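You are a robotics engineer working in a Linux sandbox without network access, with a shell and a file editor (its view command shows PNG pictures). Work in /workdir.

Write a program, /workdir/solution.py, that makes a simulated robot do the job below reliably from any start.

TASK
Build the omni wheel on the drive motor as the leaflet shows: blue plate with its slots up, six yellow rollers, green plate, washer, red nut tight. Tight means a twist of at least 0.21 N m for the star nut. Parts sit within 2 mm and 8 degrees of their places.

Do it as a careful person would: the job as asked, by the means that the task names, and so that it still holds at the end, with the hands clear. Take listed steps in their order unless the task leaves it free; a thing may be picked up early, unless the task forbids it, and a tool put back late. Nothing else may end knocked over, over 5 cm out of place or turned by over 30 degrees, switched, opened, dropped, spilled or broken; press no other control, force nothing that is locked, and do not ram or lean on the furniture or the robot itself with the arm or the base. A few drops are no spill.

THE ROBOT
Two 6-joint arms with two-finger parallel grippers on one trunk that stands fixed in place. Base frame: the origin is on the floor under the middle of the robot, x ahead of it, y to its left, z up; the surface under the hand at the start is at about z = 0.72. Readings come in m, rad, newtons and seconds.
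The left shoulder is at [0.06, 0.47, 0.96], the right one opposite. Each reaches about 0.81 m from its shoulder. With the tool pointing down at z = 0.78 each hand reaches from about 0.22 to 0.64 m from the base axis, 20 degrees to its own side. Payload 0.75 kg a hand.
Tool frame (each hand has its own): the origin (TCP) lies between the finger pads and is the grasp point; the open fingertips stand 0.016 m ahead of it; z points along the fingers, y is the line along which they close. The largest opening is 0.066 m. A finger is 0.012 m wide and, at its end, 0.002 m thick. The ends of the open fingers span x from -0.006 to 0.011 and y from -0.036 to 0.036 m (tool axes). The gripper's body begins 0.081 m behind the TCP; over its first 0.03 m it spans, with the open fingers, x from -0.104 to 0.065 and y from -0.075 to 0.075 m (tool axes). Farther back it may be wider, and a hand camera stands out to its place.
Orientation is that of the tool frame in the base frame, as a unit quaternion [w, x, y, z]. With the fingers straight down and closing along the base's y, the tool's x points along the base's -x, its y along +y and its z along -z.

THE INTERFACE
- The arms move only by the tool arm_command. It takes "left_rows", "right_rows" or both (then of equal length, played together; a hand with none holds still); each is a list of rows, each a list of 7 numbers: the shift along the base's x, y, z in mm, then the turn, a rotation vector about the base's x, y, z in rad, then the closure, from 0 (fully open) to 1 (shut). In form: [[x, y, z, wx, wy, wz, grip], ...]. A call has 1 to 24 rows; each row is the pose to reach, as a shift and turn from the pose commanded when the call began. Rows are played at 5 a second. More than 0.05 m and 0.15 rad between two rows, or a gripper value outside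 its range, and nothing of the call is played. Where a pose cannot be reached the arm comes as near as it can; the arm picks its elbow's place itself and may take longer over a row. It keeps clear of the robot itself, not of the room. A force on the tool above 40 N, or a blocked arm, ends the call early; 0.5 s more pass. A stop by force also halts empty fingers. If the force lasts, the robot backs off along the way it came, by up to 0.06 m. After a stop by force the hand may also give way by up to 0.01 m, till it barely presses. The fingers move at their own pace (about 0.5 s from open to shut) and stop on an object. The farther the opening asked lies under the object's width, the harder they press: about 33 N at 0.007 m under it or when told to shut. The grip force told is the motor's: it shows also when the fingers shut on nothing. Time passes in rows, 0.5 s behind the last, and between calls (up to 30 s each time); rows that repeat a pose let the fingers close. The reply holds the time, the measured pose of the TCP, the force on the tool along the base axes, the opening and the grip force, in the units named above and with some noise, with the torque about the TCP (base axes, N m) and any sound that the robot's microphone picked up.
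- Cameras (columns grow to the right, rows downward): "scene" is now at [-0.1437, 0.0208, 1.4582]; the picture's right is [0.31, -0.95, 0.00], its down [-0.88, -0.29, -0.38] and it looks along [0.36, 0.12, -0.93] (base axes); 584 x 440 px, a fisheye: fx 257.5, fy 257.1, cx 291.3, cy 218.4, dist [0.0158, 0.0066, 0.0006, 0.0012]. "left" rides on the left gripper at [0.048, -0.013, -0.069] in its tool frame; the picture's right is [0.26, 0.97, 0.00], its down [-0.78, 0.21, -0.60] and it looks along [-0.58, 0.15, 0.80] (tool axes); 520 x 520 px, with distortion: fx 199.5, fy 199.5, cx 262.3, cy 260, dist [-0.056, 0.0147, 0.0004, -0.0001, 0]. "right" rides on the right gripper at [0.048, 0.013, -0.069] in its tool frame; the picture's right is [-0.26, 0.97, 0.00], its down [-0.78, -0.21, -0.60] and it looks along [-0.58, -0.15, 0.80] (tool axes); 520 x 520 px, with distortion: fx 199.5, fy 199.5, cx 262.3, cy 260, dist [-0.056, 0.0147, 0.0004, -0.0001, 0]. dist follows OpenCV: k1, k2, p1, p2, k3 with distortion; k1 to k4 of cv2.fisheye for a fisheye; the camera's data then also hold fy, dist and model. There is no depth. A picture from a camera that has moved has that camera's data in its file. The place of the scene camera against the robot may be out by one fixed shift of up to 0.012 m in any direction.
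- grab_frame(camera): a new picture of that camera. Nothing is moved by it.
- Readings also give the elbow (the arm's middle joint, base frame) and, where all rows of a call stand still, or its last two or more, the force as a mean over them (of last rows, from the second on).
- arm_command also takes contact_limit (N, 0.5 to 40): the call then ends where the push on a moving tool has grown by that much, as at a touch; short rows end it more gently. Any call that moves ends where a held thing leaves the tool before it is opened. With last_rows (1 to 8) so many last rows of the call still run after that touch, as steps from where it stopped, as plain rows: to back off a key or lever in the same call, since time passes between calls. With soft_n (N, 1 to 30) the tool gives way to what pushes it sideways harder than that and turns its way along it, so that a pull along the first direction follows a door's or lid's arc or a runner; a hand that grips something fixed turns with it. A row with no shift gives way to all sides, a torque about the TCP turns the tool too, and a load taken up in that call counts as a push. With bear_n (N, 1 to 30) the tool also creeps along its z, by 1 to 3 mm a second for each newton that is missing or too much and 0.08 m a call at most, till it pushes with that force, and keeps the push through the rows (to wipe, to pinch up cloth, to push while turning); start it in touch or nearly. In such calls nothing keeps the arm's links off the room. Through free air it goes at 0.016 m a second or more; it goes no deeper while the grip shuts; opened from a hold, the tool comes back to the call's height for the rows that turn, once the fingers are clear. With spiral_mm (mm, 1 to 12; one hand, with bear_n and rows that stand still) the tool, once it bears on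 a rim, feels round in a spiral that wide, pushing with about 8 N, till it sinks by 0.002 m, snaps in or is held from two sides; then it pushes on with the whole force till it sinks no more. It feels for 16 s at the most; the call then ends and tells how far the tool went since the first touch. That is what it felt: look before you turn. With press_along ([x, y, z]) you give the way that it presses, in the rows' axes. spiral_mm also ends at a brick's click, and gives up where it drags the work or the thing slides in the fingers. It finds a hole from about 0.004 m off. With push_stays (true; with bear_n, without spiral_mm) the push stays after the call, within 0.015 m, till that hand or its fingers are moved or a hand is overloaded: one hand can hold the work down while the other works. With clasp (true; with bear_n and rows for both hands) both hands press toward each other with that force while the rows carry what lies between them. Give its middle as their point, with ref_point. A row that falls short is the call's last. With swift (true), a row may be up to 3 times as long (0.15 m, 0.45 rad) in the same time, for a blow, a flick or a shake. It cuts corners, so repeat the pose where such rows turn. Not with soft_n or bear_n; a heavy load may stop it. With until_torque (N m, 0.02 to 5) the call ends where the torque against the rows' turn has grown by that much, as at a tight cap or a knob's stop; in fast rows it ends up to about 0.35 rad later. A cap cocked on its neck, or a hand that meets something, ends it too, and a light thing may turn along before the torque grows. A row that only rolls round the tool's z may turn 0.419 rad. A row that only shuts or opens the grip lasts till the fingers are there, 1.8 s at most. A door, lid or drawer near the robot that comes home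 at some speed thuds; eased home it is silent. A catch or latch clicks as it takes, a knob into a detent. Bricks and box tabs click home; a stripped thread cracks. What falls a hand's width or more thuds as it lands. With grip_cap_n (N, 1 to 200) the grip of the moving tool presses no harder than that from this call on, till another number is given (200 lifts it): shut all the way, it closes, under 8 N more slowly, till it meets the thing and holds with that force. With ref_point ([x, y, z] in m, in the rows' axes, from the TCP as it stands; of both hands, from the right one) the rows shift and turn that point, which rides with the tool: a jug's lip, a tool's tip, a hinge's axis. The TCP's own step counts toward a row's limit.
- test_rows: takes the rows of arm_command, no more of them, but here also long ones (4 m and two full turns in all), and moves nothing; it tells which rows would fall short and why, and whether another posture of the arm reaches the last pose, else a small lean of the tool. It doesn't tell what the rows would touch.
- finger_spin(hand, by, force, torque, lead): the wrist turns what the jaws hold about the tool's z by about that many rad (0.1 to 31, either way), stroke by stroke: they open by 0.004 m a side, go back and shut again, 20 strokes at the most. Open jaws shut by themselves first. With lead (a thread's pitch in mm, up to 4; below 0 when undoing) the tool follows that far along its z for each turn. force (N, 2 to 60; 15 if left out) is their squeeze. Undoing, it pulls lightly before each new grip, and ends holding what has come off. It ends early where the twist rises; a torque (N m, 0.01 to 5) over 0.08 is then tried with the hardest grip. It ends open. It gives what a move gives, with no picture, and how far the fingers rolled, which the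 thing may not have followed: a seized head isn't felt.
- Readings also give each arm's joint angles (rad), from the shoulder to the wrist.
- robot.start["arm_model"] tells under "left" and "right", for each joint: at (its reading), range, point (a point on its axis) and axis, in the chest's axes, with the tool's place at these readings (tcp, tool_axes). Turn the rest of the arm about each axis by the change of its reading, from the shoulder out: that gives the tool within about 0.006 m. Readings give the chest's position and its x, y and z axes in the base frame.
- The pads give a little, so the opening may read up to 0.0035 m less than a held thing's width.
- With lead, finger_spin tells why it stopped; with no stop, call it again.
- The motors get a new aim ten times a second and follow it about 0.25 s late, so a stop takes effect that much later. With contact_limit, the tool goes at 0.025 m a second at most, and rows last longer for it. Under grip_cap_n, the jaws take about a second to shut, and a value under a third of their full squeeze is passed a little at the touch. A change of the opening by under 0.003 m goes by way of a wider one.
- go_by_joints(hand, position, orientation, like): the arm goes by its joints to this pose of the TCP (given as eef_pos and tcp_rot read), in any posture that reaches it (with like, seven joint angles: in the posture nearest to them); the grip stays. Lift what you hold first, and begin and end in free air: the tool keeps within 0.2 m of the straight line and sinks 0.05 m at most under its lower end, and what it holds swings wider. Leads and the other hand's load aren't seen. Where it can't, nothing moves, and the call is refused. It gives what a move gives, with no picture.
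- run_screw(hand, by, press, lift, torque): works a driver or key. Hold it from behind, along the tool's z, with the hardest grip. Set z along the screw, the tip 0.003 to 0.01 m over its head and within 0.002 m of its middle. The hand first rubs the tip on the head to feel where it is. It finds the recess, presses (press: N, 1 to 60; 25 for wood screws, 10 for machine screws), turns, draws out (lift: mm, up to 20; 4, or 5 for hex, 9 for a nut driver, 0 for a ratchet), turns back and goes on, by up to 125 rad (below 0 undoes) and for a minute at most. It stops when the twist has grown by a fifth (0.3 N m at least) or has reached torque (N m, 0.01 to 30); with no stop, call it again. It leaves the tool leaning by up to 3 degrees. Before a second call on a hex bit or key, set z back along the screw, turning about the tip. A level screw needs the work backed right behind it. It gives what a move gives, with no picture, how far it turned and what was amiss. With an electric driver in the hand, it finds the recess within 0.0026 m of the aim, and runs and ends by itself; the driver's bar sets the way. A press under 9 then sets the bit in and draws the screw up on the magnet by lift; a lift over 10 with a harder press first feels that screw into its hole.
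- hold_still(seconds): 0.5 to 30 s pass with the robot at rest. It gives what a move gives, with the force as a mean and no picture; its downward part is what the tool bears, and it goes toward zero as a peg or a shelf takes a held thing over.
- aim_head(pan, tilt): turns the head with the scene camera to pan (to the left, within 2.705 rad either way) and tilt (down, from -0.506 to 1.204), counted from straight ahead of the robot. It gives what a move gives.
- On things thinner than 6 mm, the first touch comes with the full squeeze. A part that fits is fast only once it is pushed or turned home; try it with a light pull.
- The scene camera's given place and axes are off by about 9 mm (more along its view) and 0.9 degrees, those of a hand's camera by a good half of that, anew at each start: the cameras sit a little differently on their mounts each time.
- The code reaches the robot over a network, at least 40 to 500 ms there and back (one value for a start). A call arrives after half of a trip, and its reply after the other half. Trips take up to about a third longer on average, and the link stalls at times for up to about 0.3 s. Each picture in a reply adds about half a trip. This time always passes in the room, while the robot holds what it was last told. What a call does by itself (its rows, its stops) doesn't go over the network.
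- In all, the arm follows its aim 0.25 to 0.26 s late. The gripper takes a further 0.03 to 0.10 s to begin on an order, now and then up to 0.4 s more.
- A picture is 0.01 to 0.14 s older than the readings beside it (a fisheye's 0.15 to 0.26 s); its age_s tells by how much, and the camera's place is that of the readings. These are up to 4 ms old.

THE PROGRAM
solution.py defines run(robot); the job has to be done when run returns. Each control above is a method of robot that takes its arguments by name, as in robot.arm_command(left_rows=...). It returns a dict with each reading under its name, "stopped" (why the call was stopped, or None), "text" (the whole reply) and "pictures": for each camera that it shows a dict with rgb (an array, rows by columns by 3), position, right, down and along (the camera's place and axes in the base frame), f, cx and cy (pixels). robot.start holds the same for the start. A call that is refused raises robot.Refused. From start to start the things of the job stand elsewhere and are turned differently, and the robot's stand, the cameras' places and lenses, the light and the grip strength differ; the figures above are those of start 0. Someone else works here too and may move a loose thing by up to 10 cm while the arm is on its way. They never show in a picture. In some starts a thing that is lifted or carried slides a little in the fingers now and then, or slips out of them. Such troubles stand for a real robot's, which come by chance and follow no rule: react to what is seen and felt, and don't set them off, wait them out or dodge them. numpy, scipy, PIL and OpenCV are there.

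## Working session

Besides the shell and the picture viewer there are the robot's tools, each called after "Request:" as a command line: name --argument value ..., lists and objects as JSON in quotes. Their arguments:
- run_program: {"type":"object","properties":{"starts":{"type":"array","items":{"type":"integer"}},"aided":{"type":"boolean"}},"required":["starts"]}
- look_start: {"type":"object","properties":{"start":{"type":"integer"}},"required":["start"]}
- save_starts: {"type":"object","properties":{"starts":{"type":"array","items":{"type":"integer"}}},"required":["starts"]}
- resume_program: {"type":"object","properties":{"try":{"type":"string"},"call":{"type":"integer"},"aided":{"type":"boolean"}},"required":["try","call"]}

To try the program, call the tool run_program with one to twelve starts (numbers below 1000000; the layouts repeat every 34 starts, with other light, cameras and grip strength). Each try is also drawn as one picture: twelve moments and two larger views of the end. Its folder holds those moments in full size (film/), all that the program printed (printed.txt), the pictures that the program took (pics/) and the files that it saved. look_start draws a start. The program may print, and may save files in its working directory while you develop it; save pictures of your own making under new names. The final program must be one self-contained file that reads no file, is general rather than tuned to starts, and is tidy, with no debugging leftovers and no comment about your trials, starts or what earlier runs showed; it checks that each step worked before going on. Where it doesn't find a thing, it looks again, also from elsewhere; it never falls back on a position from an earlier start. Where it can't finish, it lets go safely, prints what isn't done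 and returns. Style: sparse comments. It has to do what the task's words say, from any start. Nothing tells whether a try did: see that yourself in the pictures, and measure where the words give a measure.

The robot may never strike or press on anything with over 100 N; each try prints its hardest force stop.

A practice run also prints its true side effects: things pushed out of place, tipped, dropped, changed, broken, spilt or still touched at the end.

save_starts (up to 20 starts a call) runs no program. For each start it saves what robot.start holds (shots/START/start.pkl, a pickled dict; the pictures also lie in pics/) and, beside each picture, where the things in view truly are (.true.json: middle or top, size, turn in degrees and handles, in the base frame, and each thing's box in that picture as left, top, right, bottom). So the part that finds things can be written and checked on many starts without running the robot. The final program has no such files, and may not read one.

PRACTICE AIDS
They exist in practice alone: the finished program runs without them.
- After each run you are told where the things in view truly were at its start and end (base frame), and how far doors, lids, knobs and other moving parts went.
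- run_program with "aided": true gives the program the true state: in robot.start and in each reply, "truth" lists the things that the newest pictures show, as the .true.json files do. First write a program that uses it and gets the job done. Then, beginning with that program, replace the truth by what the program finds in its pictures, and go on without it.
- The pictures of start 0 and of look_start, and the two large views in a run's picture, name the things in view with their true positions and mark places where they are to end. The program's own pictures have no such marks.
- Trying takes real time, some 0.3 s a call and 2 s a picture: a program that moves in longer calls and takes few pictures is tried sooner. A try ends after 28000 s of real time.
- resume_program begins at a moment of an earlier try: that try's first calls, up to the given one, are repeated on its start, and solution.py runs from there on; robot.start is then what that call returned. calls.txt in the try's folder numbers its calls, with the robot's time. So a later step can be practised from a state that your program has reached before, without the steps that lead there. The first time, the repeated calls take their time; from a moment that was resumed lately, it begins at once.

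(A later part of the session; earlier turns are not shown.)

```bash
cd /workdir && cat src/b_view.py src/c_shape.py src/d_fit.py; cat dev/xl.py dev/mk.sh dev/log.sh dev/sub.py
```

```text
# ---------------------------------------------------------------- pictures

# Hue and its half width in degrees, and the saturation at which a pixel begins to count and counts in full.
HUES = {"blue": (216, 18, 0.22, 0.38), "green": (142, 26, 0.15, 0.30),
        "red": (350, 22, 0.20, 0.38), "yellow": (51, 20, 0.42, 0.58)}


class View:
    """One picture with its lens; T is the camera's pose."""

    def __init__(self, pic):
        self.rgb = np.asarray(pic["rgb"], np.float32)
        u, _, v = np.linalg.svd(np.array([pic["right"], pic["down"], pic["along"]], float).T)
        self.T = pose(pic["position"], u @ v)
        self.f = np.array([pic["f"], pic.get("fy", pic["f"])])
        self.c = np.array([pic["cx"], pic["cy"]])
        self.k = np.r_[pic.get("dist", []), np.zeros(5)]
        self.fisheye = pic.get("model") == "fisheye"
        self.size = np.array(self.rgb.shape[1::-1])
        self.maps = {}

    def _bend(self, r2):
        k = self.k
        if self.fisheye:
            return 1 + r2 * (k[0] + r2 * (k[1] + r2 * (k[2] + r2 * k[3])))
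        return 1 + r2 * (k[0] + r2 * (k[1] + r2 * k[4]))

    def _skew(self, a):
        x, y, k = a[..., 0], a[..., 1], self.k
        r2 = x * x + y * y
        return np.stack([2 * k[2] * x * y + k[3] * (r2 + 2 * x * x),
                         k[2] * (r2 + 2 * y * y) + 2 * k[3] * x * y], -1)

    def project(self, X):
        """Pixels of points given in the camera's frame."""
        if self.fisheye:
            r = np.maximum(np.hypot(X[..., 0], X[..., 1]), 1e-9)
            t = np.arctan2(r, X[..., 2])
            a = X[..., :2] * (t * self._bend(t * t) / r)[..., None]
        else:
            a = np.clip(X[..., :2] / np.maximum(X[..., 2:], 1e-4), -4, 4)
            a = a * self._bend((a * a).sum(-1))[..., None] + self._skew(a)
        return a * self.f + self.c

    def rays(self, uv):
        d = (np.asarray(uv, float) - self.c) / self.f
        a = d
        for _ in range(12):
            a = (d if self.fisheye else d - self._skew(a)) / self._bend((a * a).sum(-1))[..., None]
        if self.fisheye:
            t = np.maximum(np.linalg.norm(a, axis=-1, keepdims=True), 1e-9)
            return np.concatenate([a * np.sin(t) / t, np.cos(t)], -1)
        return unit(np.concatenate([a, np.ones_like(a[..., :1])], -1))

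    def pixels(self, X):
        return self.project(apply(inv(self.T), X))

    def on_level(self, uv, z):
        r = self.rays(uv) @ self.T[:3, :3].T
        return self.T[:3, 3] + r * ((z - self.T[2, 3]) / np.minimum(r[..., 2], -1e-3))[..., None]

    def inside(self, uv, margin=3):
        return ((uv > margin) & (uv < self.size - 1 - margin)).all(-1)

    def sample(self, image, uv):
        shape = uv.shape[:-1]
        if uv.size == 0:
            return np.zeros(shape + image.shape[2:], np.float32)
        m = uv.reshape(shape[0], -1, 2).astype(np.float32)
        out = cv2.remap(image, m, None, cv2.INTER_LINEAR, borderMode=cv2.BORDER_REPLICATE)
        return out.reshape(shape + image.shape[2:])

    def colour(self, name):
        """How much each pixel looks like the plastic of that colour, 0 to 1."""
        if name not in self.maps:
            rgb = cv2.GaussianBlur(self.balanced(), (0, 0), 0.6)
            middle, width, pale, full = HUES[name]
            off = wrap(cv2.cvtColor(rgb, cv2.COLOR_RGB2HSV)[..., 0] - middle, 360)
            strength = (rgb.max(-1) - rgb.min(-1)) / (rgb.max(-1) + 12)
            if name == "yellow":
                # Wood is more orange and paler.
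                strength = strength + 0.012 * np.minimum(off + 11, 15)
            self.maps[name] = (ramp(np.abs(off), width + 8, width) * ramp(strength, pale, full)).astype(np.float32)
        return self.maps[name]

    def slopes(self):
        """Gradients of the brightness, relative to it."""
        if "slopes" not in self.maps:
            grey = cv2.GaussianBlur(np.log(self.rgb.mean(-1) + 30), (0, 0), 0.9)
            self.maps["slopes"] = np.dstack(np.gradient(grey)[::-1])
        return self.maps["slopes"]

    def balanced(self):
        """The picture with the colour cast taken out, going by its greyish parts."""
        if "balanced" not in self.maps:
            px = self.rgb[::4, ::4].reshape(-1, 3)
            top, low = px.max(1), px.min(1)
            grey = px[(top > 50) & (top < 245) & (top - low < 0.33 * top)]
            cast = np.median(grey / grey.mean(1, keepdims=True), 0) if len(grey) > 200 else np.ones(3)
            self.maps["balanced"] = self.rgb / cast.astype(np.float32)
        return self.maps["balanced"]


def ramp(v, zero, one):
    return np.clip((v - zero) / (one - zero), 0, 1)


# ---------------------------------------------------------------- shapes

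class Shape:
    """A union of convex pieces, with points strewn along their edges.

    keep picks the points that are fit to measure by; creases says whether edges within the outline show."""

    def __init__(self, pieces, spacing=0.8 * MM, keep=None, creases=False):
        planes, self.starts, self.creases, rows = [], [], creases, []
        for corners in pieces:
            hull = ConvexHull(corners)
            self.starts.append(sum(map(len, planes)))
            planes.append(hull.equations[np.unique(hull.equations.round(6), axis=0, return_index=True)[1]])
            for i, (tri, near) in enumerate(zip(hull.simplices, hull.neighbors)):
                for k, j in enumerate(near):
                    n1, n2 = hull.equations[i, :3], hull.equations[j, :3]
                    if j < i or n1 @ n2 > 1 - 1e-7:
                        continue
                    a, b = corners[np.delete(tri, k)]
                    length = np.linalg.norm(b - a)
                    count = max(1, round(length / spacing))
                    for s in (np.arange(count) + 0.5) / count:
                        rows.append(np.r_[a + s * (b - a), (b - a) / length, n1, n2, length / count])
        self.planes = np.vstack(planes).astype(np.float32)
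        rows = np.array(rows)
        for a, b in ((1, 1), (1, -0.3), (-0.3, 1)):
            rows = rows[self.depth(rows[:, :3] + 0.1 * MM * (a * rows[:, 6:9] + b * rows[:, 9:12])) > 0.005 * MM]
        rows = rows[keep(*rows[:, :3].T / MM)] if keep else rows
        self.points, self.tangents, self.n1, self.n2 = (rows[:, i:i + 3] for i in (0, 3, 6, 9))
        self.lengths = rows[:, 12]
        self.size = np.linalg.norm(np.vstack(pieces), axis=1).max()

    def depth(self, X):
        """Roughly how far points lie outside the shape."""
        d = X @ self.planes[:, :3].T + self.planes[:, 3]
        return np.maximum.reduceat(d, self.starts, axis=1).min(1)

    def reach(self, eye, directions):
        """Length of each ray up to the shape, infinite where it misses."""
        slope = directions.astype(np.float32) @ self.planes[:, :3].T
        slope[slope == 0] = 1e-12
        t = -(self.planes[:, :3] @ eye + self.planes[:, 3]).astype(np.float32) / slope
        enter = np.maximum.reduceat(np.where(slope < 0, t, 0), self.starts, axis=1)
        leave = np.minimum.reduceat(np.where(slope > 0, t, np.inf), self.starts, axis=1)
        return np.where(enter < leave, enter, np.inf).min(1)

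    def reach_from_camera(self, T, rays):
        return self.reach(inv(T)[:3, 3], rays @ T[:3, :3])


def prism(outline, z0, z1):
    outline = np.asarray(outline, float)
    return np.vstack([np.c_[outline, np.full(len(outline), z)] for z in (z0, z1)]) * MM


def box(low, high):
    return prism([(x, y) for x in (low[0], high[0]) for y in (low[1], high[1])], low[2], high[2])


def ring(radius, n, phase=0.0):
    a = phase + 2 * np.pi * np.arange(n) / n
    return radius * np.c_[np.cos(a), np.sin(a)]


def square(half):
    return ring(half * np.sqrt(2), 4, np.pi / 4)


def hexagon(apothem, phase=0.0):
    return ring(apothem / np.cos(SIXTH / 2), 6, phase)


def lathe(profile, n=32):
    """A convex body of revolution from (radius, height) pairs in mm."""
    return np.vstack([np.c_[ring(r, n), np.full(n, z)] for r, z in profile]) * MM


def sixfold(pieces):
    return [p @ rz(k * SIXTH).T for k in range(6) for p in pieces]


def hex_sector(inner, outer, z0, z1):
    t = np.tan(SIXTH / 2)
    return prism([(inner, -inner * t), (inner, inner * t), (outer, outer * t), (outer, -outer * t)], z0, z1)


def post(core, half, rim, z0, z1):
    """The wedge between two roller pockets."""
    first = np.arcsin(half / rim)
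    arc = [rim * flat(a)[:2] for a in np.linspace(first, SIXTH - first, 5)]
    foot = np.array([core, half, 0])
    return prism(arc + [foot[:2], (rz(SIXTH) @ (foot * [1, -1, 1]))[:2]], z0, z1)


# ---------------------------------------------------------------- fitting shapes to pictures

def outline(view, shape, T, others=(), clear=2.5):
    """Visible edge points of a shape at pose T in the camera's frame.

    Gives their indices, pixels and outward normals in the picture. The others are shapes with
    their poses, which hide it where they are in front, or anywhere if they look the same."""
    eye = inv(T)[:3, 3]
    sight = shape.points - eye
    f1, f2 = (sight * shape.n1).sum(1) < 0, (sight * shape.n2).sum(1) < 0
    wanted = f1 != f2
    if shape.creases:
        wanted |= f1 & f2 & ((shape.n1 * shape.n2).sum(1) < 0.8)
    idx = np.flatnonzero(wanted)
    X = apply(T, shape.points[idx])
    uv = view.project(X)
    along = view.project(X + 0.1 * MM * shape.tangents[idx] @ T[:3, :3].T) - uv
    normal = unit(along[:, ::-1] * [1, -1])
    side = view.project(X + 0.1 * MM * (shape.n1[idx] + shape.n2[idx]) @ T[:3, :3].T) - uv
    normal *= np.where((normal * side).sum(1) < 0, -1, 1)[:, None]
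    ok = view.inside(uv, 5) & (X[:, 2] > 0.01) & (np.linalg.norm(along, axis=1) > 0.02 * view.f[0] * MM / X[:, 2])
    idx, X, uv, normal = idx[ok], X[ok], uv[ok], normal[ok]
    if len(idx) == 0:
        return idx, uv, normal
    far = np.linalg.norm(X, axis=1)
    if shape.creases:
        ok = shape.reach_from_camera(T, view.rays(uv + 0.3 * normal)) > far - 1.0 * MM
    else:
        ok = np.ones(len(idx), bool)
        for d in (0.3, clear):
            ok[ok] = np.isinf(shape.reach_from_camera(T, view.rays(uv[ok] + d * normal[ok])))
    for other, where in others:
        for d in (-clear, clear):
            ok[ok] = other.reach_from_camera(where, view.rays(uv[ok] + d * normal[ok])) > far[ok] + (other is shape)
    return idx[ok], uv[ok], normal[ok]


def colour_edges(view, colour, uv, normal, span):
    """Offsets along the normals to where the colour ends, and how sure each is."""
    steps = np.arange(-span - 2, span + 2.01, 0.5)
    v = view.sample(view.colour(colour), uv[:, None] + steps[:, None] * normal[:, None])
    drop = (v[:, :-8] + v[:, 2:-6] - v[:, 6:-2] - v[:, 8:]) / 2
    steps = steps[4:-4]
    best = np.argmax(drop * np.exp(-0.5 * (steps / (1.2 * span)) ** 2), 1)
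    sure = drop[np.arange(len(uv)), best]
    offset = steps[best]
    fine = np.arange(-2.5, 2.51, 0.5)
    for _ in range(2):
        c = view.sample(view.rgb, uv[:, None] + (offset[:, None] + fine)[..., None] * normal[:, None])
        inner, outer = c[:, :2].mean(1), c[:, -2:].mean(1)
        across = inner - outer
        share = ((c - outer[:, None]) * across[:, None]).sum(-1) / ((across * across).sum(-1)[:, None] + 1)
        offset = offset + np.clip(np.clip(share, 0, 1).sum(1) * 0.5 - 2.75, -1.2, 1.2)
    return offset, ramp(sure, 0.2, 0.5)


def plain_edges(view, uv, normal, span):
    """The same for any edge, whatever its colours."""
    steps = np.arange(-span - 1.5, span + 1.51, 0.5)
    along = normal[:, None, ::-1] * [1, -1]
    at = uv[:, None] + steps[:, None] * normal[:, None]
    c = sum(view.sample(view.rgb, at + s * along) for s in (-1, 0, 1)) / 3
    rise = np.linalg.norm(c[:, 4:] - c[:, :-4], axis=-1) / ((c[:, 4:] + c[:, :-4]).mean(-1) + 60)
    steps = steps[2:-2]
    peak = (rise[:, 1:-1] >= rise[:, :-2]) & (rise[:, 1:-1] >= rise[:, 2:])
    worth = np.minimum(rise[:, 1:-1], 0.25) * peak * np.exp(-0.5 * (steps[1:-1] / (0.6 * span)) ** 2)
    best, row = np.argmax(worth, 1) + 1, np.arange(len(uv))
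    a, b, c = rise[row, best - 1], rise[row, best], rise[row, best + 1]
    offset = steps[best] + 0.5 * np.clip((a - c) / (2 * (a - 2 * b + c) - 1e-9), -0.5, 0.5)
    return offset, ramp(b, 0.03, 0.12) * (worth.max(1) > 0)


def slide_outline(view, shape, T, colour, others, radius):
    """Slides the outline over the picture; gives the best match's score and pose."""
    _, uv, normal = outline(view, shape, T, others)
    if len(uv) < 12:
        return 0.0, T
    picked = np.linspace(0, len(uv) - 1, min(len(uv), 160)).astype(int)
    radius = int(np.ceil(radius))
    image = view.colour(colour)[..., None] if colour else view.slopes()
    image = np.pad(image, ((radius, radius), (radius, radius), (0, 0)), mode="edge")

    def window(at):
        u, v = np.round(at).astype(int)
        return image[v:v + 2 * radius + 1, u:u + 2 * radius + 1]

    if colour:
        score = sum(window(p - 1.5 * n) - window(p + 1.5 * n) for p, n in zip(uv[picked], normal[picked]))[..., 0]
    else:
        score = sum(np.clip((np.abs(window(p) @ n) - np.abs(window(p) @ [n[1], -n[0]])) / 0.05, -0.5, 1)
                    for p, n in zip(uv[picked], normal[picked]))
    best = np.array(np.unravel_index(np.argmax(score), score.shape))[::-1] - radius
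    middle = uv.mean(0)
    R = turn_between(*view.rays(np.array([middle, middle + best])))
    pivot = view.rays(middle) * np.linalg.norm(apply(T, shape.points.mean(0)))
    return score.max() / len(picked), shifted(T, R @ pivot - pivot)


def shift_dark_shape(view, shape, T):
    """Some shifts of a dark shape in space that leave it darker just inside its outline than just outside."""
    idx, _, normal = outline(view, shape, T)
    idx, normal = idx[::2], normal[::2]
    light = cv2.GaussianBlur(np.log(view.rgb.mean(-1) + 20), (0, 0), 1.0)
    weight = 1 / (shape.points[:, 2].max() + 6 * MM - shape.points[idx, 2])

    def scores(T, step, count):
        shifts = np.moveaxis(np.mgrid[(slice(-count, count + 1),) * 3], 0, -1) * step
        uv = view.project(apply(T, shape.points[idx]) + shifts.reshape(-1, 1, 3))
        rise = view.sample(light, uv + 2000 * step * normal) - view.sample(light, uv - 2000 * step * normal)
        return shifts, (np.clip(rise, -0.35, 0.35) @ weight).reshape(shifts.shape[:3])

    shifts, score = scores(T, 2 * MM, 10)
    peaks = score == ndimage.maximum_filter(score, 3)
    for shift in shifts[peaks][np.argsort(-score[peaks])[:5]]:
        shifts, score = scores(shifted(T, shift), 0.6 * MM, 3)
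        yield shifted(T, shift + shifts[score == score.max()][0])


class Fit:
    """A shape's pose in the camera's frame, with what the picture tells about it.

    share is the part of the outline that was found, count its length in steps of four pixels."""

    def __init__(self, T, info, share, count):
        self.T, self.info, self.share, self.count = T, info, share, count


def fit_shape(view, shape, T, colour=None, others=(), prior=None, spans=(8, 5, 3, 2, 2)):
    """Moves the pose T till the shape's edges lie on the picture's.

    prior is (pose, 6x6 information) for shifts and turns about the shape's origin."""
    T0, firm = prior if prior else (T, np.diag([1 / 0.05 ** 2] * 3 + [1 / 0.5 ** 2] * 3))
    for span in spans:
        idx, uv, normal = outline(view, shape, T, others)
        if len(idx) < 12:
            return Fit(T, np.zeros((6, 6)), 0.0, 0.0)
        offset, sure = colour_edges(view, colour, uv, normal, span) if colour else plain_edges(view, uv, normal, span)
        goal = uv + offset[:, None] * normal
        # Neighbouring pixels tell much the same, so a point counts by the length that it stands for.
        X = apply(T, shape.points[idx])
        ends = view.project(X + shape.lengths[idx, None] * shape.tangents[idx] @ T[:3, :3].T)
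        weight = np.minimum(np.linalg.norm(ends - uv, axis=1), 4) / 4
        for _ in range(3):
            X = apply(T, shape.points[idx])
            at = view.project(X)
            slope = np.stack([((view.project(X + 1e-5 * e) - at) * normal).sum(1) for e in np.eye(3)], 1) / 1e-5
            J = np.c_[slope, np.cross(X - T[:3, 3], slope)]
            miss = ((goal - at) * normal).sum(1)
            scale = 0.25 * span
            w = weight * sure / (1 + (miss / scale) ** 2) ** 2 / max(scale, 0.5) ** 2
            info = J.T @ (J * w[:, None])
            T = nudged(T, np.linalg.solve(info + firm, J.T @ (w * miss) + firm @ gap(T, T0)))
    count = (weight * (np.abs(miss) < 1.0) * (sure > 0.3)).sum()
    return Fit(T, info, count / weight.sum(), count)


import pickle,time,io,base64,zlib,traceback,os
np.set_printoptions(precision=4,suppress=True,linewidth=200)
_LOG=[]; _FITS=[]; _CALLS=[]; _REC=[None]
_NAMES={'blue plate':'slotted plate','roller':'wheel roller','green plate':'cover plate','washer':'thick washer','nut':'star nut'}
_MID={'blue plate':-4.0,'roller':0,'green plate':8,'washer':2.5,'nut':12.5}
def mmdeg(g): return np.round(g*[1e3,1e3,1e3,1/DEG,1/DEG,1/DEG],1).tolist()
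def _show(x):
    if isinstance(x,Thing):
        T=x.place(); p=apply(T,[0,0,_MID.get(x.kind.name,0)*MM]); s=f"{x.kind.name}@{np.round(p*1e3,1).tolist()} yaw {heading(T[:3,0])/DEG:.1f} tilt {(np.arcsin(abs(T[2,0])) if x.kind is ROLLER else np.arccos(min(T[2,2],1)))/DEG:.1f}"
        tr=[t for t in (_REC[0].truth or []) if t['name']==_NAMES.get(x.kind.name)]
        if tr:
            t=min(tr,key=lambda t:np.linalg.norm(t['centre']-p)); s+=f" | err {np.round((p-t['centre'])*1e3,1).tolist()} yaw {wrap(heading(T[:3,0])-t['yaw']*DEG,x.kind.period or 1e-9)/DEG:.1f} tilt {t['tilt']}"
        return s
    return str(x)
class _P(pickle.Pickler):
    def persistent_id(s,o):
        if o is _REC[0]: return 'robot'
        return s.names.get(id(o))
class _U(pickle.Unpickler):
    def persistent_load(s,n): return _REC[0] if n=='robot' else _named()[n]
def _named():
    d={k:v for k,v in globals().items() if isinstance(v,(Kind,Shape)) or (isinstance(v,type) and v.__module__==Job.__module__)}
    for k,v in list(d.items()):
        if isinstance(v,Kind): d.update({f'{k}.{i}':g for i,g in enumerate(v.grips)})
    return d
def _flush():
    open('log.txt','w').write('\n'.join(_LOG)+'\n'); pickle.dump((_FITS,_CALLS),open('log.pkl','wb'))
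def L(*a):
    r=_REC[0]
    if a[0]=='fit':
        _,view,thing,fit,d,blur=a; name=thing.kind.name if thing else 'fingers'
        _FITS.append(dict(n=r.pic,cam=view.arm.name,name=name,T=fit.T,share=fit.share,count=fit.count,odd=fit.odd,blur=blur,d=d,opening=view.arm.opening,lens=r.job.gauge.lens[view.arm.name],camera=r.job.gauge.camera(view.arm),
            others=[(t.kind.name,t.place()) for t in r.job.gauge.things if t is not thing]))
        _LOG.append(f"{r.n:4d}      fit#{len(_FITS)-1} {name} pic {r.pic} share {fit.share:.2f} n {fit.count:.0f} odd {fit.odd:.0f} blur {blur:.1f} d {mmdeg(d)}")
    elif a[0]=='slide':
        _,arm,before,pred,step,extra,err=a; f=lambda v,k=1:np.round(v*1e3,k).tolist()
        _LOG.append(f"{r.n:4d} {r.clock:5.0f}   slide {f(step)} extra {f(extra)} err {f(err)} | q-pred {f(arm.q-before-pred)} pred {[int(x) for x in f(pred,0)]}")
    elif a[0]=='follow':
        _,arm,q=a; _LOG.append(f"{r.n:4d} {r.clock:5.0f}   follow {arm.name[0]} err {mmdeg(gap(arm.true.fk(q),arm.tool()))} half {np.round(arm.play[6:]*1e3,1).tolist()} bend {arm.q[2]-arm.chain.crook:.2f}")
    elif a[0]=='checkpoint':
        b=io.BytesIO(); p=_P(b); p.names={id(v):k for k,v in _named().items()}
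        for arm in a[1].arms: arm.reply={k:v for k,v in arm.reply.items() if k not in('pictures','truth')}
        v=a[1].head_view; v.maps={}; v.rgb=v.rgb.astype(np.uint8); p.dump(a[1:]); v.rgb=v.rgb.astype(np.float32); open(f'ck{r.n}.pkl','wb').write(b.getvalue()); _LOG.append(f'{r.n:4d} {r.clock:5.0f} checkpoint'); _flush()
    else: _LOG.append(f'{r.n:4d} {r.clock:5.0f} '+' '.join(map(_show,a))); r.troubles+=a[0]=='trouble' and 'anew' not in str(a[1])
class Recorder:
    def __init__(s,robot,n=0): s._r=robot; s.start=robot.start; s.Refused=robot.Refused; s.n=n; s.pic=0; s.clock=robot.start.get('clock',0); s.truth=None; s.troubles=0
    def __getattr__(s,name):
        f=getattr(s._r,name)
        def call(**k):
            if s.clock>_CAP[0] or s.troubles>_CAP[1]: raise _Stop('cap')
            s.n+=1; r=f(**k); s.clock=r.get('clock',s.clock)
            if name=='grab_frame':
                s.pic=s.n
                if r.get('truth'): s.truth=r['truth']['things'] if isinstance(r['truth'],dict) else r['truth']
            _CALLS.append((s.n,name,k,{a:b for a,b in r.items() if a!='pictures'}))
            if r.get('stopped'): L('STOPPED',r['stopped'])
            if 'sound' in r and r['sound']: L('SOUND',r['sound'])
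            return r
        return call
def run(robot):
    t0=time.time(); r=_REC[0]=Recorder(robot,_RESUME[0] if _RESUME else 0)
    try:
        if _RESUME:
            state=_U(io.BytesIO(zlib.decompress(base64.b64decode(_RESUME[1])))).load(); r.job=state[0]; r.job.head_view.rgb=r.job.head_view.rgb.astype(np.float32); resume(*state)
        else:
            r.job=Job(r); main(r.job)
    except BaseException:
        L(traceback.format_exc()); print(traceback.format_exc().splitlines()[-1][-100:])
    _flush(); print('real',round(time.time()-t0),'sim',round(r.clock),'calls',r.n,'troubles',r.troubles)
def main(job): job.build()
def resume(job):
    job.assemble()
class _Stop(BaseException): pass
_CAP=[2500,8]
# dev/mk.sh [exp.py|-] [runfolder call]
cd /workdir; cat $(ls src/*.py | grep -v z_run) dev/xl.py > solution.py
if [ -n "$1" ] && [ "$1" != "-" ]; then cat $1 >> solution.py; fi
if [ -n "$2" ]; then python3 -c "
import base64,zlib;print('_RESUME=($3,',base64.b64encode(zlib.compress(open('runs/$2/ck$3.pkl','rb').read())),')')" >> solution.py; else echo "_RESUME=None" >> solution.py; fi
python3 -m py_compile solution.py; date
# dev/log.sh run [grep -v pattern]
grep -v '^ *File\|^  *[a-z~^]' /workdir/runs/$1/log.txt | grep -v "${2:-XXXXX}" | cut -c1-200
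def sub(f,a,b):
    f=f if '/' in f else __import__('glob').glob(f'/workdir/src/{f}_*.py')[0]
    s=open(f).read(); assert s.count(a)==1,(f,s.count(a),a); open(f,'w').write(s.replace(a,b))
def cut(f,a,b,new):
    """replace from a up to (not including) b; b=None: to the end"""
    f=f if '/' in f else __import__('glob').glob(f'/workdir/src/{f}_*.py')[0]
    s=open(f).read(); i=s.index(a); j=s.index(b,i) if b else len(s); open(f,'w').write(s[:i]+new+s[j:])
```

```bash
cd /workdir; cat dev/plan.py dev/lib.py dev/downs.py dev/calls.py dev/fake.py
```

```text
"""planner dry run on the true layouts: python3 dev/plan.py 0 1 2 ..."""
exec(open('/workdir/dev/lib.py').read())
import traceback
def layout(s):
    T={}
    for f in glob.glob(f'/workdir/shots/{s}/pics/*.true.json'):
        for k,v in truth(json.load(open(f))).items():
            for t in v:
                if all(np.linalg.norm(np.subtract(t['centre'],u['centre']))>0.005 for u in T.get(k,[])): T.setdefault(k,[]).append(t)
    h=T['roller holder'][0]['centre']; l=T.get('wheel leaflet',[dict(centre=[h[0]+.186,h[1]+.105],yaw=-90)])[0]
    m=np.round((np.array(l['centre'][:2])-[0.087,0.288]-[0,0.015])/0.05)*0.05+[0,0.015]
    return T,pose([*m,TABLE]),pose([*l['centre'][:2],TABLE],rz((l['yaw']+90)*DEG))
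NAMES={'slotted plate':(BLUE,4),'wheel roller':(ROLLER,0),'cover plate':(GREEN,-8),'thick washer':(WASHER,-2.5),'star nut':(NUT,-12)}
class FakeArm(Arm):
    def follow(s,path,free=True,settle=0,**o): s.q=s.sent=path[-1]
    def slide(s,goal,point,lax=0,free=True): s.q=s.angles(shifted(s.tool(),goal-apply(s.tool(),point)))
    def jaws(s,w,**o): s.opening=w or s.want
    def rest(s): pass
class FakeJob(Job):
    def __init__(s,n):
        class R: Refused=ZeroDivisionError
        R.start=pickle.load(open(f'/workdir/shots/{n}/start.pkl','rb')); Job.__init__(s,R)
        for a in s.arms: a.__class__=FakeArm; a.q=s.home(a)
        s.T,M,s.leaflet=layout(n); s.motor=Thing(MOTOR,M); s.gauge.expect(s.motor,[1]*6)
        s.gauge.track=s.gauge.measure=lambda *a:True; s.gauge.in_sight=lambda *a:1
        for arm in s.arms:
            for d,sw in ((0.15,0.0),(0.11,0.8),(0.11,-0.8)): s.look_at(arm,M[:3,3]+0.06*UP,d,sw)
        s.margin=0
        for nm,(kind,dz) in NAMES.items():
            for t in s.T.get(nm,[]):
                th=Thing(kind,pose(t['centre']+dz*MM*UP,rz(t['yaw']*DEG))); s.gauge.expect(th,[1]*6); s.loose.append(th)
        s.first=[(t.T[:3,3],t.kind.radius) for t in s.loose]
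        while len(s.lying(ROLLER))<6:
            th=Thing(ROLLER,pose(next(s.free_spots(ROLLER,s.arms[:1]))+0.0105*UP,rz(1.0))); s.gauge.expect(th,[1]*6); s.loose.append(th)
    def picture(s,arm): return None
    def search(s,kind,wanted):
        if not s.lying(kind): raise Hopeless('lost')
    def squeeze(s,arm,kind,grip): arm.opening=grip.width
def bare_table(view,room):
    step=4*MM; x,y=np.meshgrid(np.arange(*TABLE_X,step),np.arange(*TABLE_Y,step)); X=apply(room,np.dstack([x,y,0*x])); bare=np.ones(x.shape,bool)
    for nm in ('roller holder','plate holder'):
        t=job.T[nm][0]; P=apply(inv(pose(t['centre'],rz(t['yaw']*DEG))),X); bare&=(np.abs(P[...,:2])>np.array(t['size'][:2])/2+0.004).any(-1)
    for p,r in job.first: bare&=np.linalg.norm((X-p)[...,:2],axis=-1)>r
    return X.reshape(-1,3),step*ndimage.distance_transform_edt(np.pad(bare,1))[1:-1,1:-1].ravel()
def mmdeg(d): return 0
OUT=[]
def L(*a):
    if a[0]=='plan': OUT.append(f"{a[2].kind.name[0]}{a[1][0].upper()}{a[3]}")
    if a[0]=='strokes': OUT.append('S%.1f %s %d %.0f %.0f'%a[1:])
    if a[0]=='stopover': OUT.append(f"[{a[1]:.0f},{a[2]}]")
    if a[0]=='choose' and np.min(a[1])>999: OUT.append(str([((t.T[:3,3]-job.motor.T[:3,3])*1e3).round().tolist()+[round(heading(t.T[:3,0])/DEG)] for t in job.lying(job.seats[-1].kind)]))
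    if a[0]=='trouble' and 'anew' not in str(a[1]) and '!'+str(a[1]) not in OUT[-2:]: OUT.append('!'+str(a[1]))
if __name__=='__main__' and sys.argv[0].endswith('plan.py'):
  for n in map(int,sys.argv[1:]):
    OUT.clear(); t0=time.time(); job=FakeJob.__new__(FakeJob)
    try:
        job.__init__(n)
        for kind in (BLUE,ROLLER,GREEN,WASHER,NUT):
            try: job.mount(kind)
            except Hopeless as e:
                OUT.append('HOPELESS '+str(e))
                for a in job.arms:
                    if a.held: job.drop(a.held); a.held=None
                    a.q=job.home(a)
                job.active=None
                for seat in job.seats:
                    if not seat.part: seat.part=Thing(seat.kind,seat.place()); job.gauge.expect(seat.part,[1]*6)
        job.sweep(job.seats[-1].part)
    except Exception as e: OUT.append(traceback.format_exc()[-500:])
    print(n,job.motor.T[:2,3],' '.join(OUT),round(time.time()-t0),flush=True)
import os; os.environ['OPENBLAS_NUM_THREADS']='1'
from scipy.spatial import cKDTree
import glob,pickle,json,os,time,sys
def L(*a): pass
for _f in sorted(glob.glob('/workdir/src/*.py')): exec(compile(open(_f).read(),_f,'exec'))
np.set_printoptions(precision=4,suppress=True,linewidth=200)
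def loadview(path):
    d=json.load(open(path[:-4]+'.json')); d['rgb']=cv2.imread(path)[:,:,::-1].copy(); return View(d)
def draw(view,items,r=None,size=520,centre=None,text=''):
    """items: (shape,T,creases,others)"""
    P=[]
    for it in items:
        idx,uv,n=outline(view,it[0],it[1],it[2] if len(it)>2 else ()); P.append(uv)
    A=P[0] if len(P[0]) else np.array([[0,0],[520,520.]])
    c=(A.min(0)+A.max(0))/2 if centre is None else np.array(centre,float); r=r or (A.max(0)-A.min(0)).max()/2*1.15+4
    s=size/2/r; M=np.array([[s,0,size/2-s*c[0]],[0,s,size/2-s*c[1]]])
    im=cv2.warpAffine(np.clip(view.rgb,0,255).astype(np.uint8)[:,:,::-1].copy(),M,(size,size),flags=cv2.INTER_CUBIC)
    for uv,col in zip(P,[(0,0,255),(255,0,255),(0,255,0),(255,255,0)]*9):
        for q in uv*s+M[:,2]: cv2.circle(im,(int(q[0]*8),int(q[1]*8)),6,col,-1,cv2.LINE_AA,3)
    cv2.putText(im,text,(4,16),0,0.5,(0,255,255),1)
    return im
def sheet(ims,cols,out='/workdir/tmp/a.png'):
    ims=list(ims); H=max(i.shape[0] for i in ims);W=max(i.shape[1] for i in ims)
    ims=[cv2.copyMakeBorder(i,0,H-i.shape[0],0,W-i.shape[1],0) for i in ims]
    while len(ims)%cols: ims.append(ims[0]*0)
    cv2.imwrite(out,np.vstack([np.hstack(ims[i:i+cols]) for i in range(0,len(ims),cols)]))
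def orthoim(view,T,z,half,res,img=None):
    g=np.arange(-half,half+1e-9,res); X,Y=np.meshgrid(g,-g)
    uv=view.project(apply(T,np.stack([X,Y,X*0+z],-1)*MM)).astype(np.float32)
    return cv2.remap(view.rgb if img is None else img,uv,None,cv2.INTER_CUBIC)
def truth(t):
    t=t['things'] if isinstance(t,dict) else t
    d={}
    for x in t: d.setdefault(x['name'],[]).append(x)
    return d
def tune(build,par,obs,colour,iters=4,free=None,spans=(4,2,2),verbose=True):
    """obs: list of [view,T,others]; par: dict. Joint fit of dimensions and poses."""
    names=free or list(par)
    for it in range(iters):
        S=build(**par); Sd=[build(**{**par,n:par[n]+0.25}) for n in names]
        key=lambda D:np.c_[D.points,2e-3*(D.n1+D.n2)]; Sd=[D.points[cKDTree(key(D)).query(key(S))[1]]-S.points for D in Sd]; Sd=[e-S.tangents*(e*S.tangents).sum(1)[:,None] for e in Sd]; Sd=[e*(np.linalg.norm(e,axis=1)<0.6e-3)[:,None] for e in Sd]
        H=np.zeros((len(names),)*2); g=np.zeros(len(names)); sh=[]
        for o in obs:
            v=o[0]; oth=o[2] if len(o)>2 else ()
            f=fit_shape(v,S,o[1],colour,oth,spans=spans); o[1]=T=f.T; sh.append((f.share,f.count))
            idx,uv,n=outline(v,S,T,oth)
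            if len(idx)<12: continue
            off,sure=colour_edges(v,colour,uv,n,2.5) if colour else plain_edges(v,uv,n,2.5)
            X=apply(T,S.points[idx]); slope=np.stack([((v.project(X+1e-5*e)-uv)*n).sum(1) for e in np.eye(3)],1)/1e-5
            J=np.c_[slope,np.cross(X-T[:3,3],slope)]; K=[]
            for e in Sd: K.append(((e[idx]@T[:3,:3].T)*slope).sum(1)/0.25)
            K=np.array(K).T; w=sure/(1+(off/0.9)**2)**2*np.minimum(S.lengths[idx]*v.f[0]/X[:,2],4)/4
            A=J.T@(J*w[:,None])+np.diag([1e2]*3+[1.]*3); B=J.T@(K*w[:,None]); Ai=np.linalg.inv(A)
            H+=K.T@(K*w[:,None])-B.T@Ai@B; g+=K.T@(w*off)-B.T@Ai@(J.T@(w*off))
        d=np.linalg.solve(H+np.eye(len(names))*2,g)
        for n,x in zip(names,d): par[n]+=float(np.clip(1.3*x,-1.5,1.5))
        if verbose: print(np.round(np.mean(sh,0),3),{k:round(x,2) for k,x in par.items()})
    return par
def run8(s):
    sh,_=pickle.load(open(f'/workdir/runs/008_start{s}/log.pkl','rb')); C=pickle.load(open(f'/workdir/tmp/cams{s}.pkl','rb')); T=truth(sh[0]['truth'])
    l=T['wheel leaflet'][0]; S=pose([*l['centre'][:2],0.72],rz((l['yaw']+90)*DEG)); V=[]
    for i,o in enumerate(sh):
        v=View(o['pic']); v.read=v.T; v.T=C.get(i,v.T); v.tag=o['tag']; v.o=o; v.i=i; V.append(v)
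    return V,T,S
def grid(im,half,res,step=10):
    im=np.clip(im,0,255).astype(np.uint8)[:,:,::-1].copy(); n=im.shape[0]
    for k in np.arange(-half//step*step,half+1,step):
        p=int(round((k+half)/res)); c=(0,255,255) if k else (0,0,255)
        cv2.line(im,(p,0),(p,6),c); cv2.line(im,(0,p),(6,p),c); cv2.line(im,(p,n-7),(p,n),c); cv2.line(im,(n-7,p),(n,p),c)
    return im
def joints(run,hand):
    """per arm_command: (n, clock, rows of commanded q, reached q)"""
    F,C=pickle.load(open(f'/workdir/runs/{run}/log.pkl','rb'))
    class R: pass
    r=R(); r.start=pickle.load(open(f"/workdir/shots/{int(run.split('start')[1])%34}/start.pkl",'rb')); a=Arm(r,hand); out=[]; T=None
    for n,name,k,rep in C:
        if name=='go_by_joints' and k['hand']==hand: T=pose(k['position'],Rotation.from_quat(np.roll(k['orientation'],-1)).as_matrix())
        if name=='arm_command' and hand+'_rows' in k and T is not None:
            rows=np.array(k[hand+'_rows']); P=[nudged(T,x[:6]*[1e-3,1e-3,1e-3,1,1,1]) for x in rows]; T=P[-1]; a.read(rep)
            out.append((n,rep['clock'],np.array([a.chain.ik(p) for p in P]),a.q.copy(),rows,rep))
            if rep['stopped']: T=a.chain.fk(a.q)
    return a,out
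KINDS={k.name:k for k in (MOTOR,BLUE,GREEN,ROLLER,WASHER,NUT)}
def loadrun(run):
    """fits, calls, {call number: picture path}"""
    F,C=pickle.load(open(f'/workdir/runs/{run}/log.pkl','rb'))
    files=sorted((f for f in glob.glob(f'/workdir/runs/{run}/pics/*.png') if not os.path.basename(f).startswith('000')),key=lambda f:int(os.path.basename(f).split('_')[0]))
    grabs=[c[0] for c in C if c[1]=='grab_frame']
    return F,C,dict(zip(grabs[::-1],files[::-1]))
def showfits(run,ids,cols=3,size=440,r=None):
    F,C,P=loadrun(run); ims=[]
    for i in ids:
        f=F[i]; v=loadview(P[f['n']] if f['n'] else f"/workdir/runs/{run}/pics/000_{f['cam']}.png")
        fg=fingers(f['opening']); shape=KINDS[f['name']].shape if f['name'] in KINDS else fg
        oth=[(fg,inv(f['lens']))]+[(KINDS[n].shape,inv(f['camera'])@T) for n,T in f['others'] if np.linalg.norm((inv(f['camera'])@T-f['T'])[:3,3])<0.15] if shape is not fg else []
        ims.append(draw(v,[(shape,f['T'],oth)],size=size,r=r,text=f"#{i} {f['name']} {f['share']:.2f}"))
    sheet(ims,cols)
import io
def loadck(run,n):
    import __main__
    d={k:v for k,v in globals().items() if isinstance(v,(Kind,Shape)) or (isinstance(v,type) and v.__module__==Job.__module__)}
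    for k,v in list(d.items()):
        if isinstance(v,Kind): d.update({f'{k}.{i}':g for i,g in enumerate(v.grips)})
    class U(pickle.Unpickler):
        def persistent_load(s,n): return None if n=='robot' else d[n]
    return U(open(f'/workdir/runs/{run}/ck{n}.pkl','rb')).load()
import sys,re,glob
out={}
for d in sorted(glob.glob(f'/workdir/runs/{sys.argv[1]}_start*')):
    seq=None
    for l in open(d+'/log.txt'):
        w=l.split()
        if len(w)<3: continue
        if w[2]=='held': kind=re.search(r'\] (\w+)',l).group(1)
        if w[2]=='landed': seq=[]
        if w[2]=='slide' and seq is not None:
            v=[eval(x) for x in re.findall(r'\[[^\]]*\]',l)]; seq.append(f"{v[0][2]:.0f}>{v[2][2]:.1f}"+(f"({(v[2][0]**2+v[2][1]**2)**.5:.1f})" if len(seq)==0 else ''))
        if w[2]=='down': out.setdefault(kind,[]).append(f"{d.split('start')[1]}:{w[0]} "+' '.join(seq)+f" = {float(w[3]):.1f}"); seq=None
for k in sys.argv[2:]: print(k); print('\n'.join(out.get(k,[])[:22]))
"""python3 dev/calls.py RUN a b [t]"""
import pickle,sys,numpy as np
np.set_printoptions(precision=4,suppress=True,linewidth=220)
F,C=pickle.load(open(f'/workdir/runs/{sys.argv[1]}/log.pkl','rb'))
for n,name,k,r in C:
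    if int(sys.argv[2])<=n<=int(sys.argv[3]):
        if name=='grab_frame': print(n,'grab'); continue
        h='left' if 'left_rows' in k or k.get('hand')=='left' else 'right'
        rows=np.array(k.get(h+'_rows',[[0]*7]))
        print(n,f"{r['clock']:.0f}",name[:3],h[0],len(rows),rows[-1].round(2),{a:b for a,b in k.items() if 'rows' not in a and name!='go_by_joints'},'pos',(np.array(r[h+'_eef_pos'])*1e3).round(1),'F',r[h+'_wrist_force'],'T',r[h+'_ft_torque'],'open',r[h+'_opening'],r[h+'_grip_force'],(r['stopped'] or '')[:60])
        if len(sys.argv)>4: print('   ',r['text'][:600].replace('\n',' | '))
# kinematic stand-in for the robot, to catch plain errors before a try
import pickle,json,sys,numpy as np,importlib.util,os
from scipy.spatial.transform import Rotation as Ro
spec=importlib.util.spec_from_file_location('sol','/workdir/solution.py'); S=importlib.util.module_from_spec(spec); spec.loader.exec_module(S)
class R:
    class Refused(Exception): pass
    def __init__(s,n):
        s.start=pickle.load(open(f'/workdir/shots/{n}/start.pkl','rb')); s.tr=json.load(open(f'/workdir/shots/{n}/pics/000_scene.true.json')); s.start['truth']=s.tr; s.r=dict(s.start); s.t=0;s.n=0
        s.ch={h:S.Chain(s.start['arm_model'][h],np.array(s.start['chest position'])) for h in('left','right')}
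        s.T={h:s.ch[h].fk(np.array(s.r[h+'_joint angles'])[[0,1,3,4,5,6]]*s.ch[h].signs) for h in s.ch}
    def put(s,h,T):
        s.T[h]=T; s.r[h+'_joint angles']=np.insert(s.ch[h].ik(T)*s.ch[h].signs,2,0).tolist(); s.r['clock']=s.t; s.r['stopped']=None; return dict(s.r)
    def go_by_joints(s,hand,position,orientation): return s.put(hand,S.pose(position,Ro.from_quat(np.roll(orientation,-1)).as_matrix()))
    def arm_command(s,**k):
        for h in s.ch:
            if h+'_rows' in k:
                r=np.array(k[h+'_rows']); d=np.diff(np.vstack([np.zeros(7),r]),axis=0); assert len(r)<=24 and np.linalg.norm(d[:,:3],axis=1).max()<50 and np.linalg.norm(d[:,3:6],axis=1).max()<0.15,d
                s.t+=0.2*len(r)+0.6; out=s.put(h,S.nudged(s.T[h],r[-1,:6]*[1e-3,1e-3,1e-3,1,1,1]))
        return out
    def aim_head(s,**k): return dict(s.r)
    def grab_frame(s,camera): s.n+=1; return dict(pictures=s.start['pictures'],truth=s.tr)
os.chdir('/workdir/tmp')
for n in sys.argv[1:]:
    S._LOG.clear(); S._SHOTS.clear(); r=R(n); S.run(r); print('\n'.join(S._LOG)); print('sim',r.t,'pics',r.n)
```

```bash
cd /workdir && python3 dev/downs.py 019 blue green washer nut; python3 dev/downs.py 019 roller | head -14; cat dev/reach.py
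```

```text
blue
0:52 -4>0.0(0.3) -10>-0.9 -11>0.9 -1>0.9 -1>0.9 = 0.9
10:61 -5>-1.0(0.4) -9>-0.8 -11>1.1 -1>1.1 -1>1.0 = 1.0
12:75 -5>2.8(2.2) -3>1.1 -1>-2.0 -8>3.0 -3>2.5 -2>-0.8 -11>0.1 = 0.1
18:44 -4>-0.2(0.1) -10>-1.1 -11>0.7 = 0.7
22:47 -3>0.4(0.5) -10>0.2 -12>1.1 -1>0.8 -1>0.8 = 0.8
29:59 -4>-0.2(0.4) -10>0.1 -12>0.4 = 0.4
31:45 -4>2.0(0.5) -2>1.9 -2>1.8 = 23.9
31:59 -5>-0.1(0.9) -10>-1.7 -10>1.3 -1>1.2 -1>1.2 = 1.2
4:53 -5>1.0(0.7) -1>-0.7 -9>-0.2 -12>0.5 = 0.5
6:46 -4>2.2(1.0) -2>2.2 -2>2.2 = 24.3
6:59 -6>2.4(0.9) -2>2.3 -2>2.4 = 24.1
6:74 -4>2.4(0.9) -2>2.4 -2>2.4 = 24.2
6:92 -3>-0.3(0.9) -3>-1.1 -2>1.3 -1>1.3 -1>1.1 -4>3.8 -4>3.5 -4>3.3 = -0.5
6:128 -3>2.1(0.5) -2>-0.8 -9>1.4 -1>1.1 -1>-0.9 -11>2.0 -2>1.9 -2>1.9 = 2.0
6:155 -5>2.5(0.5) -2>2.4 -2>2.3 = 24.3
6:170 -5>2.5(0.7) -2>2.5 -2>2.4 = 24.6
6:196 -5>-1.7(1.4) -1>-0.9 -2>1.0 -1>0.9 -1>0.8 -4>3.6 -4>1.9 -2>1.4 = -2.6
6:234 -4>-2.7(1.1) -7>-1.5 -10>1.6 -2>1.6 -2>1.6 = 1.6
green
0:321 -3>0.2(0.2) -6>0.1 -4>-0.8 -2>0.8 -1>0.7 = 0.7
18:290 -4>0.2(0.5) -6>6.1 -6>6.0 -6>-5.3 1>-1.6 -1>1.2 -1>0.8 -1>0.6 = 0.6
22:287 -4>-0.3(0.2) -6>0.0 -4>-0.5 -2>0.3 = 0.3
29:321 -4>0.3(0.4) -3>-0.3 -3>0.8 -1>0.6 -4>1.9 -2>1.6 -2>1.6 = -2.4
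29:356 -4>1.8(1.1) -2>-1.3 -5>0.7 -5>0.6 -4>0.8 -1>0.8 -1>0.8 = 0.8
31:326 -4>-0.4(1.1) -6>0.3 -4>1.5 -2>0.8 -1>-0.3 -3>2.2 -2>1.5 -2>0.5 = 0.5
4:308 -4>-0.1(0.4) -6>-0.1 -4>2.0 -2>1.6 -2>-0.8 -2>1.9 -2>1.6 -2>1.3 = 1.3
6:449 -4>1.0(0.5) -1>-0.9 -5>-0.6 -3>0.9 -1>0.4 -3>0.3 = 0.3
washer
0:347 -6>-1.4(0.6) -7>-0.5 -5>-0.3 = -0.3
18:319 -5>2.0(1.4) -2>1.5 -2>1.7 = 16.7
18:334 -5>0.0(0.8) -8>0.6 -8>0.9 -1>0.9 -1>0.9 = 0.9
22:337 -5>3.6(1.6) -4>1.2 -1>-1.7 -6>5.6 -6>5.5 -6>5.1 = 10.8
22:356 -5>2.9(1.3) -3>2.9 -3>3.0 = 18.4
29:392 -5>-1.3(0.6) -7>-0.0 -6>2.2 -2>1.9 -2>1.9 = 2.6
29:410 -5>3.5(1.1) -4>-2.5 -6>0.2 -6>2.3 -2>2.2 -2>2.1 = 2.3
29:425 -6>-1.3(1.1) -7>-1.5 -5>2.4 -2>2.2 -2>2.2 = 2.3
31:360 -5>0.5(0.2) -8>-0.2 -8>2.7 -3>2.0 -2>1.8 = 2.1
31:382 -5>-0.9(1.4) -7>-0.0 -8>2.3 -2>2.1 -2>2.1 = 2.3
31:398 -5>-0.7(0.6) -7>0.3 -8>3.3 -3>2.9 -3>2.3 = 2.4
31:431 -5>-0.6(0.6) -7>0.4 -8>2.6 -3>2.3 -2>2.2 = 2.5
31:456 -5>2.7(0.8) -3>2.5 -2>-0.2 -8>1.2 -1>0.1 -8>1.6 -2>1.6 -2>1.5 = 1.5
4:353 -4>0.3(0.3) -8>-1.2 -6>1.5 -2>1.5 -2>1.4 = 1.4
6:483 -4>3.6(0.4) -4>2.6 -3>2.1 = 17.3
6:504 -6>-1.1(0.5) -7>-1.6 -5>1.8 -2>1.7 -2>1.5 = 1.5
nut
0:377 -4>0.2(0.5) -3>1.8 -2>-0.4 -2>0.1 = -1.9
18:365 -4>1.6(0.7) -2>1.2 -1>-1.1 -2>-0.3 -2>1.6 -2>1.6 -2>1.6 = -0.4
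31:489 -4>-0.1(0.2) -3>0.4 -2>2.4 -2>2.4 -2>2.3 = 0.4
4:389 -4>0.5(0.4) -4>0.3 -2>2.3 -2>2.3 -2>2.2 = 0.4
6:563 -5>1.8(0.5) -2>-2.4 -1>0.5 -2>2.5 -2>2.4 -2>2.3 = 0.5
roller
0:83 -5>0.3(0.2) -4>-0.1 = -0.1
0:109 -6>-0.7(0.4) -5>1.1 -1>0.3 = 0.3
0:166 -5>0.1(0.4) -4>-0.8 = -0.8
0:207 -6>1.0(0.7) -1>-2.0 -3>-0.7 = -0.7
0:244 -4>-0.6(0.5) -4>-0.1 = -0.1
0:280 -6>-0.4(0.8) -3>-0.1 = -0.1
12:162 -3>-0.4(1.1) -3>-0.3 -3>-0.7 -2>0.6 = -3.4
18:78 -5>-0.1(0.4) -6>0.8 -1>0.5 = 0.5
18:123 -5>-1.5(1.3) -4>-0.4 = -0.4
18:151 -5>-1.2(1.2) -6>0.2 = 0.2
18:187 -6>-0.6(0.7) -6>0.3 = 0.3
18:224 -6>0.4(0.5) -6>0.6 = 0.6
18:250 -6>0.2(0.7) -5>0.4 = 0.4
exec(open('/workdir/dev/plan.py').read().split("if __name__")[0])
for n in map(int,sys.argv[1:]):
    job=FakeJob.__new__(FakeJob); job.__init__(n); M=job.motor.T; out=[]
    def best(t): return min((job.taking(a,t,g)[0],a.name[0],i) for a in job.arms for i,g in enumerate(t.kind.grips))
    near=[t for t in job.loose if (t.T-M)[0,3]>-0.06]
    bare={t:best(t) for t in near}
    B=M@pose((COLLAR_TOP+BLUE.rest)*UP,rz(SIXTH/2))
    for k,T in [(BLUE,B),(GREEN,B)]+[(ROLLER,B@w@pose((POCKET,0,-AXLE_DEPTH),rz(np.pi/2))) for w in BLUE.twins]: job.gauge.expect(Thing(k,T),[1]*6)
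    for t in near:
        b=best(t)
        if b[0]>6: out.append(f"{t.kind.name}{((t.T-M)[:3,3]*1e3).round().astype(int).tolist()} {heading(t.T[:3,0])/DEG:.0f}: bare {bare[t][0]:.1f}{bare[t][1]}{bare[t][2]} wheel {b[0]:.1f}{b[1]}{b[2]}")
    if out: print(n,M[:2,3],' | '.join(out),flush=True)
```

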